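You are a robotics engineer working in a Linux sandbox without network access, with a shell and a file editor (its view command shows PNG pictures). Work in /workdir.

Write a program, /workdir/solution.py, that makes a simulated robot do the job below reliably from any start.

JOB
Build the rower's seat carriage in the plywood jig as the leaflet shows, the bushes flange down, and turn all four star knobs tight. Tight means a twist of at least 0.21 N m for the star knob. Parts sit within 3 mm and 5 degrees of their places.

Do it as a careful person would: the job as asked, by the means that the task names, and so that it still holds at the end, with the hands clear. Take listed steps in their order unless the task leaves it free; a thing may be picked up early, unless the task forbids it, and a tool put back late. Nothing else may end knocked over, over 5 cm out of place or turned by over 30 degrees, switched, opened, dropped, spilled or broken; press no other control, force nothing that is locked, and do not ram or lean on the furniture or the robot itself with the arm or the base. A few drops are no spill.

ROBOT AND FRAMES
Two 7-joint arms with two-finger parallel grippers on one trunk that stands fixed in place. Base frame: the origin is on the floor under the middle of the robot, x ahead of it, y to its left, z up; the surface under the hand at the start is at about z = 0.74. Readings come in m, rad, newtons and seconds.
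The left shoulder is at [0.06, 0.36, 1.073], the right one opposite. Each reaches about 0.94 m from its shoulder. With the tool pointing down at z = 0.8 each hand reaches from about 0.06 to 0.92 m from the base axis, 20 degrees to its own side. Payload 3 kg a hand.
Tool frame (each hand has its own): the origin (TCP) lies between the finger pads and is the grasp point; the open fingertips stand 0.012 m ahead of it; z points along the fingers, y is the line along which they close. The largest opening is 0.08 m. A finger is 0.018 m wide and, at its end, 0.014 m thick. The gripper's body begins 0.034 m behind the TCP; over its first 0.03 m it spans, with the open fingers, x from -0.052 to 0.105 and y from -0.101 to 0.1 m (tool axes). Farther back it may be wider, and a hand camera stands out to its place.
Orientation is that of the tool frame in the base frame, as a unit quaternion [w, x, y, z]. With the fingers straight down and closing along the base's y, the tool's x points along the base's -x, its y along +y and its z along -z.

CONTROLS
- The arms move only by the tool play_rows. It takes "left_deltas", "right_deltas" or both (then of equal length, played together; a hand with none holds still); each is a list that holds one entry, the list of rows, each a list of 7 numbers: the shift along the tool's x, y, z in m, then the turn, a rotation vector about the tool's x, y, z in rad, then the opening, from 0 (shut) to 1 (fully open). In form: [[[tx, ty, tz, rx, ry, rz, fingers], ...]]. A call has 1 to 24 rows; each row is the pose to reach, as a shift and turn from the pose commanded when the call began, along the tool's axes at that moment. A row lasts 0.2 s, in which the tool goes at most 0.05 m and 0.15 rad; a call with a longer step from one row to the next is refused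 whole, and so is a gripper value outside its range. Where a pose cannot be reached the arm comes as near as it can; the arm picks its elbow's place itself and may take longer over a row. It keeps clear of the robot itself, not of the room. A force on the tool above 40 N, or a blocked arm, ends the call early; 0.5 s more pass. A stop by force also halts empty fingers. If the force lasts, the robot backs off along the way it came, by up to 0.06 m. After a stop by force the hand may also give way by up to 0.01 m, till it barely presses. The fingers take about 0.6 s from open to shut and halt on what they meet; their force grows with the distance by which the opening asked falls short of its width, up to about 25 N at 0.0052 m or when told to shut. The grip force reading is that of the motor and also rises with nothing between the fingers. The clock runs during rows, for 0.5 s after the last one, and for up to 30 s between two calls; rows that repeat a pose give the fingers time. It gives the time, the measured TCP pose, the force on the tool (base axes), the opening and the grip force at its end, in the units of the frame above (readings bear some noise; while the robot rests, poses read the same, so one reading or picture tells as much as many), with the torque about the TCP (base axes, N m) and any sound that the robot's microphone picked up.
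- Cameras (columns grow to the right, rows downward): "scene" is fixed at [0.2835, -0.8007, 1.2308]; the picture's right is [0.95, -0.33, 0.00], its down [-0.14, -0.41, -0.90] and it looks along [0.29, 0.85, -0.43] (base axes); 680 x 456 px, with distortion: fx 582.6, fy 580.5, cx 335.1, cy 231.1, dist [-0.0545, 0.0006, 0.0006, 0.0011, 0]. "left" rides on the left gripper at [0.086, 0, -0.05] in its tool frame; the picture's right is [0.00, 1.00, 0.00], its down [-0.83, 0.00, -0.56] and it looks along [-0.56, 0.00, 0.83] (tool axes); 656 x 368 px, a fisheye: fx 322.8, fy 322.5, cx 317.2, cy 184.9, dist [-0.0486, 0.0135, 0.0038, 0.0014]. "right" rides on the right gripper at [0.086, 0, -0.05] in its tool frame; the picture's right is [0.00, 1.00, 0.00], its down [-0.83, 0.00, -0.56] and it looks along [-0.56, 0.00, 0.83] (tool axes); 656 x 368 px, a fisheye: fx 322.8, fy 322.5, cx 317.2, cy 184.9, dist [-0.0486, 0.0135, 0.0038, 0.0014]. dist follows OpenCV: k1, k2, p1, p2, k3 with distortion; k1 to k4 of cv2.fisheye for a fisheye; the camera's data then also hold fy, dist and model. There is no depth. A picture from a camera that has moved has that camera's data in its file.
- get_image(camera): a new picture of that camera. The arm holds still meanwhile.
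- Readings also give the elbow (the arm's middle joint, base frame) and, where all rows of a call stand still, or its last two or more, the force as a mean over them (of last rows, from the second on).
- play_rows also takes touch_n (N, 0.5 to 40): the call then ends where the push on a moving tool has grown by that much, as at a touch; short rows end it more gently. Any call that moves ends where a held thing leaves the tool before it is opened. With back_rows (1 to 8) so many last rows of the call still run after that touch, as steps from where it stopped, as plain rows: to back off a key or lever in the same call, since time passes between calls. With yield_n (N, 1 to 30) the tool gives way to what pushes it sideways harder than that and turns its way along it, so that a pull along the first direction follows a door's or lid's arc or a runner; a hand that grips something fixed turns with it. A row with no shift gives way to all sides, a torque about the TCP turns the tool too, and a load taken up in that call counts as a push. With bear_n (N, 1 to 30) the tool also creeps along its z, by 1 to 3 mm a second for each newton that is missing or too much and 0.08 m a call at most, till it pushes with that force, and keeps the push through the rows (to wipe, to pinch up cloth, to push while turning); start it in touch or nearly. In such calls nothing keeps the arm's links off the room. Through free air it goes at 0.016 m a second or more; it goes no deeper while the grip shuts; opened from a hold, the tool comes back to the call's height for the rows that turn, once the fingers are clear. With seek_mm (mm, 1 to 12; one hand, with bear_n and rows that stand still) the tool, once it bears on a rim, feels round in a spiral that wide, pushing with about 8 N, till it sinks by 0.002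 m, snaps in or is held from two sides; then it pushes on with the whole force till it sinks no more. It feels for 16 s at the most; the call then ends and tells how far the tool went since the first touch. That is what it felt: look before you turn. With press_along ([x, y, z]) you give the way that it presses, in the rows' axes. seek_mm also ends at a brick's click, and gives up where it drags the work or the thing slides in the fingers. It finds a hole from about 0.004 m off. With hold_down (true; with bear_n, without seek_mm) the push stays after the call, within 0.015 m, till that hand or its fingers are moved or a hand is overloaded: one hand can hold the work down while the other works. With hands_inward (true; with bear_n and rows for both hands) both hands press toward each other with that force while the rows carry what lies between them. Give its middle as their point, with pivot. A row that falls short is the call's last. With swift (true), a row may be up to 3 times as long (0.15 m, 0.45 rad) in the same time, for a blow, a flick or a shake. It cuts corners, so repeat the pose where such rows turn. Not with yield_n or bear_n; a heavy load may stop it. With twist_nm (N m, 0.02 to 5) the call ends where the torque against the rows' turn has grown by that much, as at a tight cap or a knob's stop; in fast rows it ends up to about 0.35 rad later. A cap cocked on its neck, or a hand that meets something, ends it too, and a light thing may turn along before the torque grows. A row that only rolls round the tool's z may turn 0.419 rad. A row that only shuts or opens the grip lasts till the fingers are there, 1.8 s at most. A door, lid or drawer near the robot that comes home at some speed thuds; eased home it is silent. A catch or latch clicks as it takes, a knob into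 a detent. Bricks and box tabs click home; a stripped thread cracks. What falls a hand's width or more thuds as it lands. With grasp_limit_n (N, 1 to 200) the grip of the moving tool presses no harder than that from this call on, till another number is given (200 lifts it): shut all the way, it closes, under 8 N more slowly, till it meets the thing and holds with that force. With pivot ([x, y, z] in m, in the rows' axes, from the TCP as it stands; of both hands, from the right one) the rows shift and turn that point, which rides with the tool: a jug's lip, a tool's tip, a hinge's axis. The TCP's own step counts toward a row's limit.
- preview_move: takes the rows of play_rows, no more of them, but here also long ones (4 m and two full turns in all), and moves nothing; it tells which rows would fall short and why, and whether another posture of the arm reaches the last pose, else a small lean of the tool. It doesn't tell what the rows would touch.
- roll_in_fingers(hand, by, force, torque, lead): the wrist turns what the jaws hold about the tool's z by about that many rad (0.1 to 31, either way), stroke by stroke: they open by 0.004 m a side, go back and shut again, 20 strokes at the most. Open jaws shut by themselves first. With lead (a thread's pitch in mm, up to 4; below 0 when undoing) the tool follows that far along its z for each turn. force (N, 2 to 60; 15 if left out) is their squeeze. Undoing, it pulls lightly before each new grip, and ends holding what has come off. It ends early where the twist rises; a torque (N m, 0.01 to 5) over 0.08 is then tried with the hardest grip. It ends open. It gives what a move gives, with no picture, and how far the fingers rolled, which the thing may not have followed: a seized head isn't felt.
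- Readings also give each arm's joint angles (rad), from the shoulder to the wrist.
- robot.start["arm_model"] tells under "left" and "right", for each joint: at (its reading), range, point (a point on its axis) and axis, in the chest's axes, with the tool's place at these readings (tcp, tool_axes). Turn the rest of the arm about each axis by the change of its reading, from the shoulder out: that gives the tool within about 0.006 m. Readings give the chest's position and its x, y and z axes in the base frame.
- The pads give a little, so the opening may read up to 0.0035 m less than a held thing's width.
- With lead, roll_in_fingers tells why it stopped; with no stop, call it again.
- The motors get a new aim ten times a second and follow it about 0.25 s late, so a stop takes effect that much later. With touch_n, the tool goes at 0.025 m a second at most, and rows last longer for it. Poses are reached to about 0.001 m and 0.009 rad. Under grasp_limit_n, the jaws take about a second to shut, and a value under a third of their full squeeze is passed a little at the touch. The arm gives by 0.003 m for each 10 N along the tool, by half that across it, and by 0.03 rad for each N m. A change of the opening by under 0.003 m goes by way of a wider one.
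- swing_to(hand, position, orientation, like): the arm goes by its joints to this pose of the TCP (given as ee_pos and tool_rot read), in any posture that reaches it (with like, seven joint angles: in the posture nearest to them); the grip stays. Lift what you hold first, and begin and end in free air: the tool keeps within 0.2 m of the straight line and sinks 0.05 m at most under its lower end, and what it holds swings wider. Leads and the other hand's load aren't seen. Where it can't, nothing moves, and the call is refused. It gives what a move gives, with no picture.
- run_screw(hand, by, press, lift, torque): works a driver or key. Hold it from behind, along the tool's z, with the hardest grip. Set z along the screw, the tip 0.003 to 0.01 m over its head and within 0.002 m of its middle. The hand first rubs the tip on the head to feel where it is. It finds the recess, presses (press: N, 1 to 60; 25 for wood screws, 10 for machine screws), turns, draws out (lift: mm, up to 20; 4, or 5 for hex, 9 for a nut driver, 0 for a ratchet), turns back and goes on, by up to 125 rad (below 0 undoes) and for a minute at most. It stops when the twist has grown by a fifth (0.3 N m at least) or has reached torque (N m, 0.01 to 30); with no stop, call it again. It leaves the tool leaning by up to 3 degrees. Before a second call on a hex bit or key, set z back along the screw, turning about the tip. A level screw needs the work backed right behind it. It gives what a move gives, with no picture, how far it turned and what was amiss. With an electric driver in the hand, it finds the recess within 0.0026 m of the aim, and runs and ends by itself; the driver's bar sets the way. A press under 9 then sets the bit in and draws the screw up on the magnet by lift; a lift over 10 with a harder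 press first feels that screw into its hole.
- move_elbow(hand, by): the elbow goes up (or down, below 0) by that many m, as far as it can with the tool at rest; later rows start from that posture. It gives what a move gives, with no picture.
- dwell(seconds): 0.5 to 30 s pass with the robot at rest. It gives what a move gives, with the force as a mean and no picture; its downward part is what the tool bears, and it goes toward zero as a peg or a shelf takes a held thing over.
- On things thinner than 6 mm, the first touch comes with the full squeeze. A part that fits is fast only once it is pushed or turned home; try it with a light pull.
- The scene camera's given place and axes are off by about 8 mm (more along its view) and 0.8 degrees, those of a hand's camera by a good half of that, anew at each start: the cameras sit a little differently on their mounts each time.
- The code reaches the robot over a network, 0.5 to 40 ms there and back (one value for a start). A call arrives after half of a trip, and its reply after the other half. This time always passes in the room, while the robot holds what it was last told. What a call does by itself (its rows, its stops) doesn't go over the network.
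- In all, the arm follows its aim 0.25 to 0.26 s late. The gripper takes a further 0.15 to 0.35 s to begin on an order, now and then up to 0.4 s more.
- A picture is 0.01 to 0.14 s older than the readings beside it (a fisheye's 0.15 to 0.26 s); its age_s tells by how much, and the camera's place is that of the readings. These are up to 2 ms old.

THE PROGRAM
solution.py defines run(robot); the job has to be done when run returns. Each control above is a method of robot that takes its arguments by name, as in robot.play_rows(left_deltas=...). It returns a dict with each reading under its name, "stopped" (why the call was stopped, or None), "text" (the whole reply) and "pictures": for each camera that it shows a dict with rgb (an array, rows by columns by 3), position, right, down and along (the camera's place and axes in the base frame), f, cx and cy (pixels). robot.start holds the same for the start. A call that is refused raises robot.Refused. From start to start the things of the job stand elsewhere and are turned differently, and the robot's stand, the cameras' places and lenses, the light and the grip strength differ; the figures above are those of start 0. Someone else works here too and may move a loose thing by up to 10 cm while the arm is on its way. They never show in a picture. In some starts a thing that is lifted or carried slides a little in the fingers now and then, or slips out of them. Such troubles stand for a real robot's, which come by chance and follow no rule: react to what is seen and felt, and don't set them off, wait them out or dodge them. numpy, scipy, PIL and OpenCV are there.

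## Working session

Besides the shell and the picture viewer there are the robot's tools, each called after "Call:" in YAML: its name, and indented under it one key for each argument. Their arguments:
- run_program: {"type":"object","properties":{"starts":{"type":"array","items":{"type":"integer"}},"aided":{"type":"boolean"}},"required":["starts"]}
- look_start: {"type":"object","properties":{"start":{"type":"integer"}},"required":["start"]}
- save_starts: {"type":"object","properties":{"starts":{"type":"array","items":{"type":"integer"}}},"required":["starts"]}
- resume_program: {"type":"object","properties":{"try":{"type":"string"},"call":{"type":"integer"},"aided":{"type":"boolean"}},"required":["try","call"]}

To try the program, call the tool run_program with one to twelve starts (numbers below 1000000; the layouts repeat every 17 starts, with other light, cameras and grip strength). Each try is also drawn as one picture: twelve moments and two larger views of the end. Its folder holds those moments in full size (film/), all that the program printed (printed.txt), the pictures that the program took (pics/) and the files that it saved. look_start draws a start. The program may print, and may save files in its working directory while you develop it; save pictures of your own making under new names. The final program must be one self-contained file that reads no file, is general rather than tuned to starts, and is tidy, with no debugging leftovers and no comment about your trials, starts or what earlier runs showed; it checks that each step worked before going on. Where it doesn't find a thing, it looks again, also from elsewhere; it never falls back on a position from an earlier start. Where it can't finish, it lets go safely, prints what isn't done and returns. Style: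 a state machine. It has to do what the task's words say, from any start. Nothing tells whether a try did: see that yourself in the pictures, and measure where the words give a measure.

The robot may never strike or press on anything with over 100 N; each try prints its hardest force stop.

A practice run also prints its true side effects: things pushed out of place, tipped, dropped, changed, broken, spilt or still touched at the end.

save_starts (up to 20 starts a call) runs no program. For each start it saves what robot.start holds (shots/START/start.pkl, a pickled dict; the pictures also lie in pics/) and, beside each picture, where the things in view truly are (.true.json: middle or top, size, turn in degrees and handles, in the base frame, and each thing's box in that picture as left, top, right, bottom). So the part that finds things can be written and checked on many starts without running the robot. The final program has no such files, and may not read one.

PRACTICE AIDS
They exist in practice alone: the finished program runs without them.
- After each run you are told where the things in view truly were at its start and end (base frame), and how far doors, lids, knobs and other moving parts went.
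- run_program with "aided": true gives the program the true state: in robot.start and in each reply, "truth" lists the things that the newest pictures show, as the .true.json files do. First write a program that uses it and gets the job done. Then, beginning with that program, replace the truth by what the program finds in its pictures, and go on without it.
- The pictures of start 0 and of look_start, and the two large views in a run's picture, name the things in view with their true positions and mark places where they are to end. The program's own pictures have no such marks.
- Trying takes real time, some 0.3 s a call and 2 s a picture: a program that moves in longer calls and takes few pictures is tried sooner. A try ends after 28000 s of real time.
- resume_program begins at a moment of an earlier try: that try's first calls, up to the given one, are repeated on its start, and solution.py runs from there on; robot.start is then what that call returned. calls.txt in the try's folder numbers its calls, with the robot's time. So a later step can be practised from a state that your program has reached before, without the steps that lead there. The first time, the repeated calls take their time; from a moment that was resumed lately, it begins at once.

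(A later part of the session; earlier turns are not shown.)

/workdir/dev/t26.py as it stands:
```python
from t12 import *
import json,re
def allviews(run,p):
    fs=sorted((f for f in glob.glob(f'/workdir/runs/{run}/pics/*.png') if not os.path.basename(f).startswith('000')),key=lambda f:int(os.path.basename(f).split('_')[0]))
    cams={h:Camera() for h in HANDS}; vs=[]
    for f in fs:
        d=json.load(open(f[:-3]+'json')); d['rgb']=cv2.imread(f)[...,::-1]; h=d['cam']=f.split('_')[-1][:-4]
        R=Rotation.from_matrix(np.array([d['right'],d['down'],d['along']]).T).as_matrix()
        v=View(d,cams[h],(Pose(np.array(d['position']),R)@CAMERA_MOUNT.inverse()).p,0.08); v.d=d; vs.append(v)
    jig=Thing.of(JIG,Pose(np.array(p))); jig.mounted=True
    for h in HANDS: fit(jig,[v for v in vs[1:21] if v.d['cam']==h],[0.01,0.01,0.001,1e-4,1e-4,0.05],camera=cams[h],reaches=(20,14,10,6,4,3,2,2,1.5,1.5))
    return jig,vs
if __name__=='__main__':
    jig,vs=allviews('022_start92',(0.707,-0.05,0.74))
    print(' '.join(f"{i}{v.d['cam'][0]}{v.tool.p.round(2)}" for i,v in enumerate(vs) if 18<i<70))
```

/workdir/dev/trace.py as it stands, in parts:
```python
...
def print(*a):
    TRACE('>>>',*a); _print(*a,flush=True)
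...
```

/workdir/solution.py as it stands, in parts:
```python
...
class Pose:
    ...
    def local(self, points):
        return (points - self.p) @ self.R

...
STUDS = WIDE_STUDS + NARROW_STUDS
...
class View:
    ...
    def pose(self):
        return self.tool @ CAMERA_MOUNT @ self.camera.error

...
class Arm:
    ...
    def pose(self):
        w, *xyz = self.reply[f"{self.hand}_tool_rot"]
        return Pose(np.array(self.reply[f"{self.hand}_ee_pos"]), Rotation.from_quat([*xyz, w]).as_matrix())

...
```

View /workdir/dev/check_ends.png

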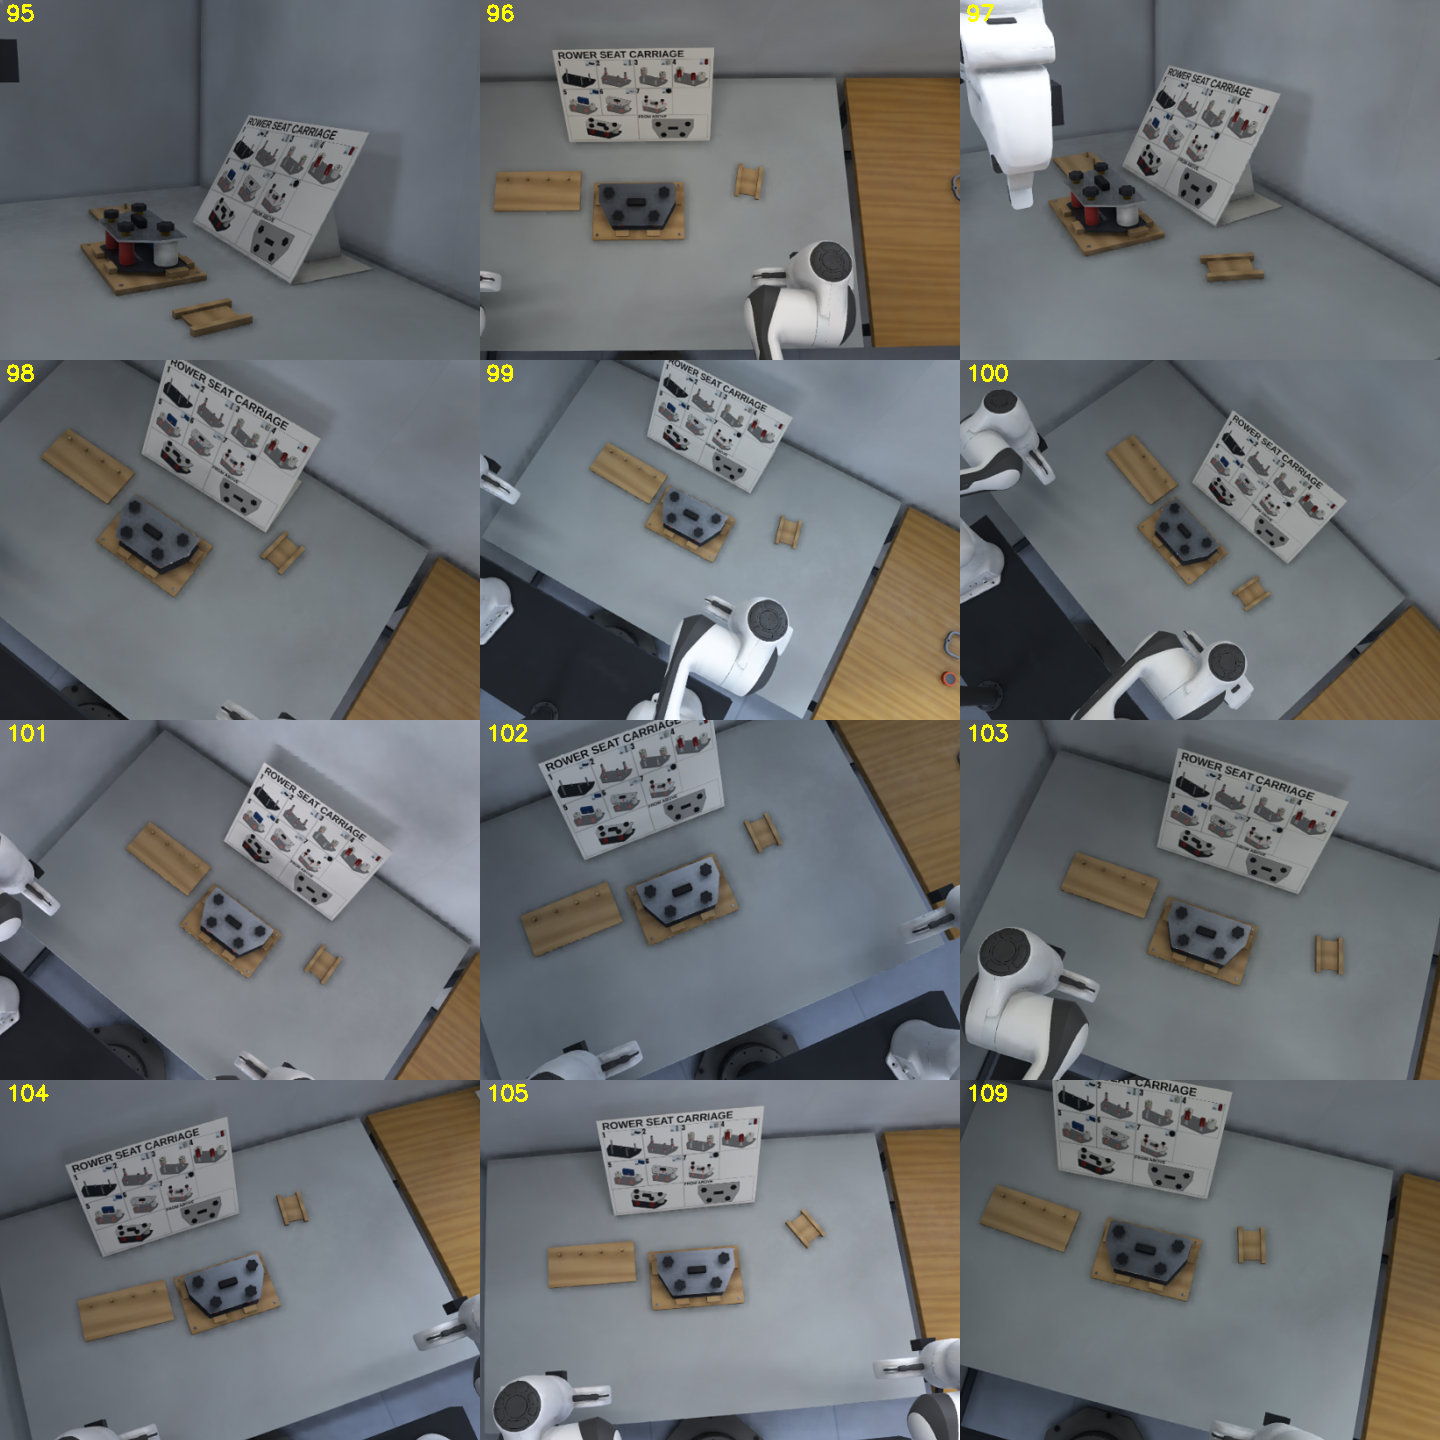

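View /workdir/dev/check_mids.png

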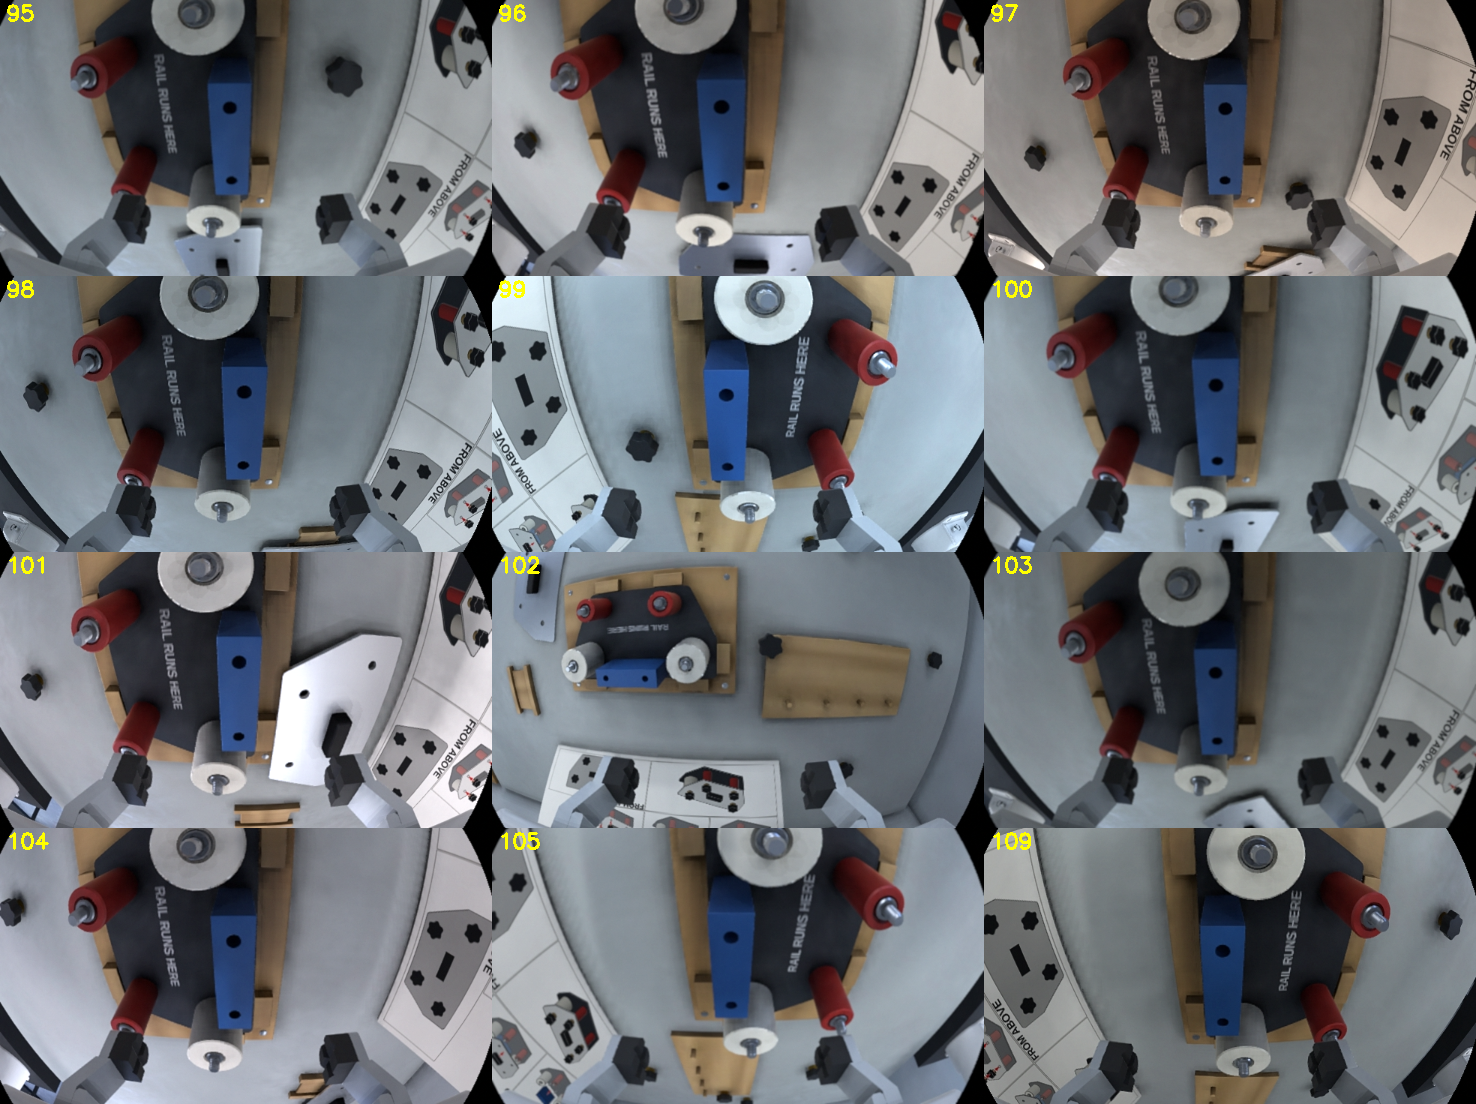

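View /workdir/dev/check_bush.png

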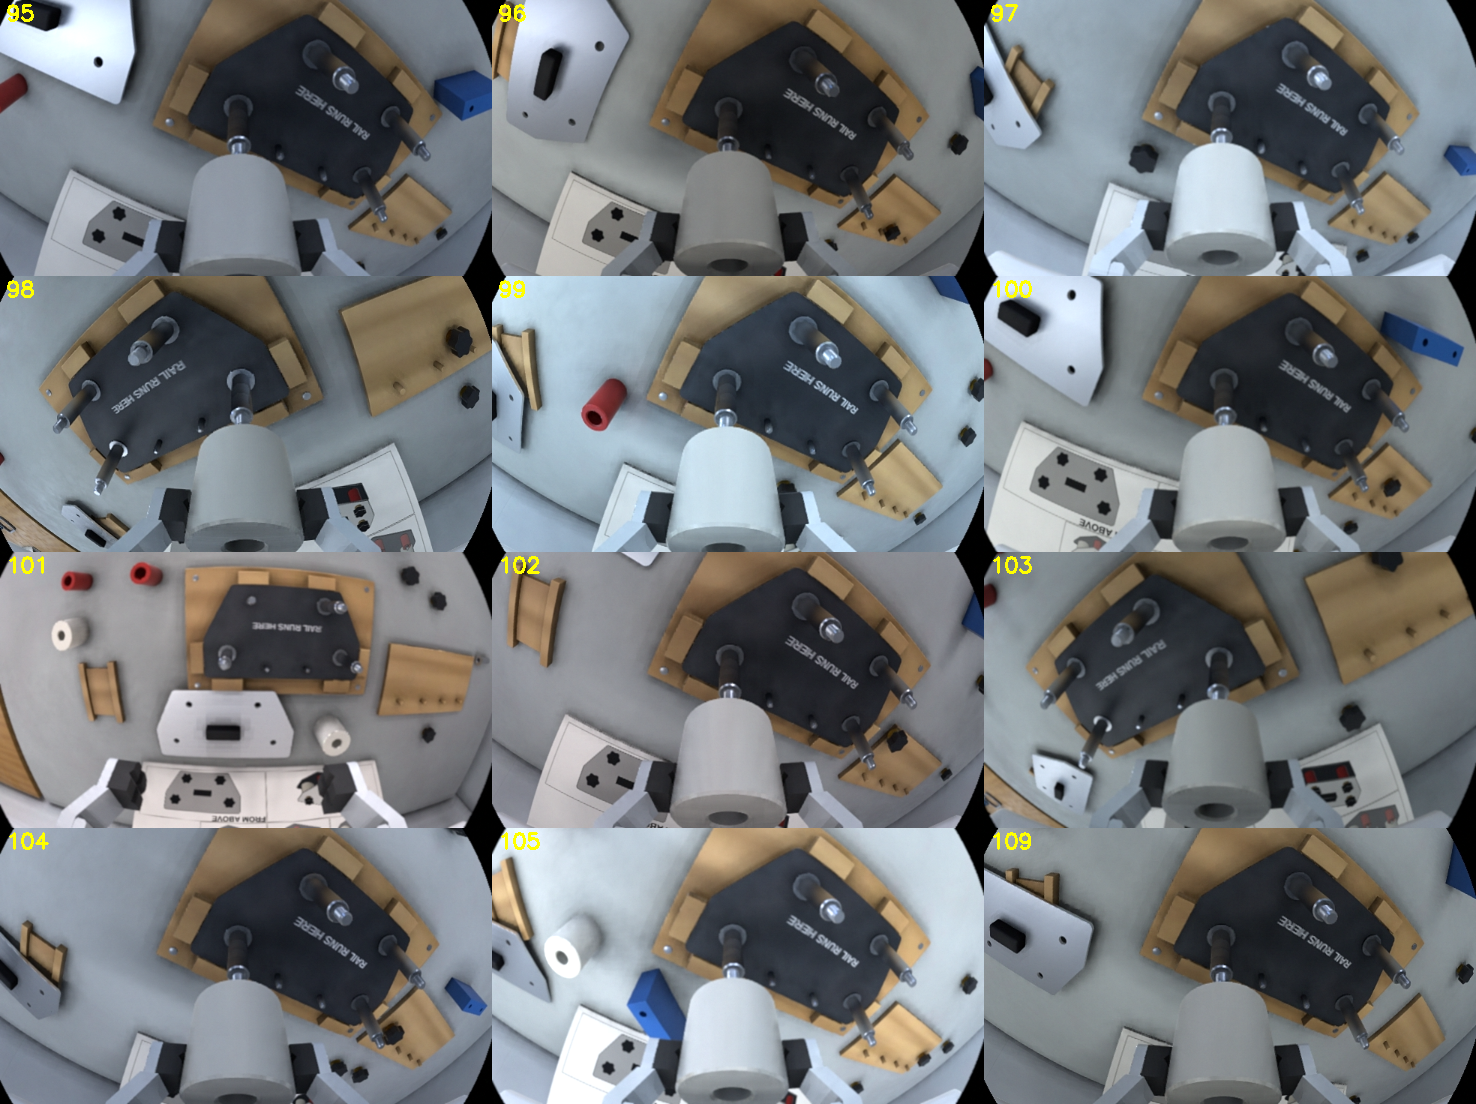

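```bash
cd /workdir/dev; cat > t31.py <<'EOF'
from t26 import *
jig,vs=allviews('028_start101',(0.657,-0.05,0.74))
over=[i for i,v in enumerate(vs) if i>39 and min(np.linalg.norm(jig.pose.local(v.tool.p)[:2]-s) for s in STUDS)<0.012 and v.tool.p[2]<0.9]
print(over)
cv2.imwrite('check_101.png',np.hstack([np.clip(vs[i].d['rgb'][...,::-1]*1.5,0,255).astype(np.uint8) for i in over[7:9]]))
EOF
python3 t31.py; cd ..; grep -n "#" solution.py | cut -c1-140; grep -n "print(" solution.py
```

```text
[41, 42, 45, 46, 53, 54, 84, 85, 90, 91, 94, 95, 98, 99, 102, 103, 114, 115, 118, 119, 122, 123, 126, 127]
30:# ---------------------------------------------------------------------------------------------
31:# Geometry
262:# ---------------------------------------------------------------------------------------------
263:# The things of the job. A frame's origin is in the middle of the underside, with z up; the
264:# plates' x points to their wide side.
534:# ---------------------------------------------------------------------------------------------
535:# Seeing
787:# ---------------------------------------------------------------------------------------------
788:# What stands where
791:PLAIN, SURE, PRESENT, LIKELY, FAINT = 0.65, 0.5, 0.36, 0.3, 0.15  # scores of a match
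792:SLIDING, FREE = (0.004, 0.004, 1e-5, 1e-5, 1e-5, 0.1), (0.004, 0.004, 0.004, 0.15, 0.15, 0.15)  # of a fit
793:BEARING_SOLIDS = {JIG: 2, COVER: 2, PEG_BOARD: 1, PLATE_REST: 1}  # a part may lie on the first so many
1055:# ---------------------------------------------------------------------------------------------
1056:# Arms
1294:# ---------------------------------------------------------------------------------------------
1295:# Planning
1297:ROOMY, TIGHT = (0.012, 0.005, 0.002), (0.0, -0.002)  # margins of the hand at a pick
1298:CLEARANCES = ((0.014, 0.058), (0.003, 0.003))  # on the way: from things, and over the table
1299:BYWAYS = (None, (0.55, 0.2), (0.48, 0.3))  # where the hand may turn: ahead, and to its own side
1310:# The walls and the bench beside the table in the jig's frame, and the parked arm in the base's.
1600:# ---------------------------------------------------------------------------------------------
1601:# The job
1605:# The left tool's yaw and pitch, and the place looked at from the jig's middle; mirrored for the right.
1651:    # Helpers
1736:    # States
1636:            print(f"In {state.__name__}: {trouble}.")
1649:        print("Not done: " + ", ".join(undone) + "." if undone else "The seat carriage is built.")
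1801:        print(f"No {slots[0].kind.name} can be picked as things stand.")
1845:            print(f"The {thing.kind.name} is no longer where it was.")
```

View /workdir/dev/check_101.png

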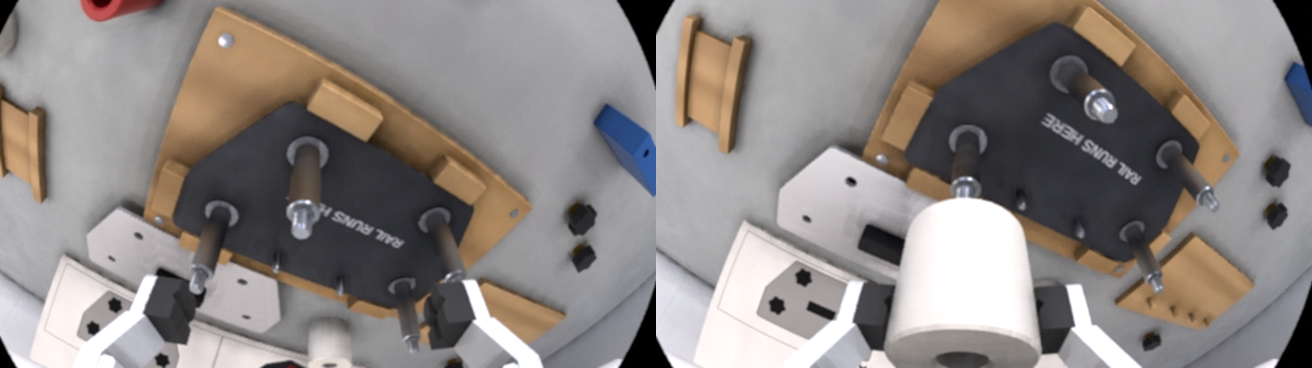

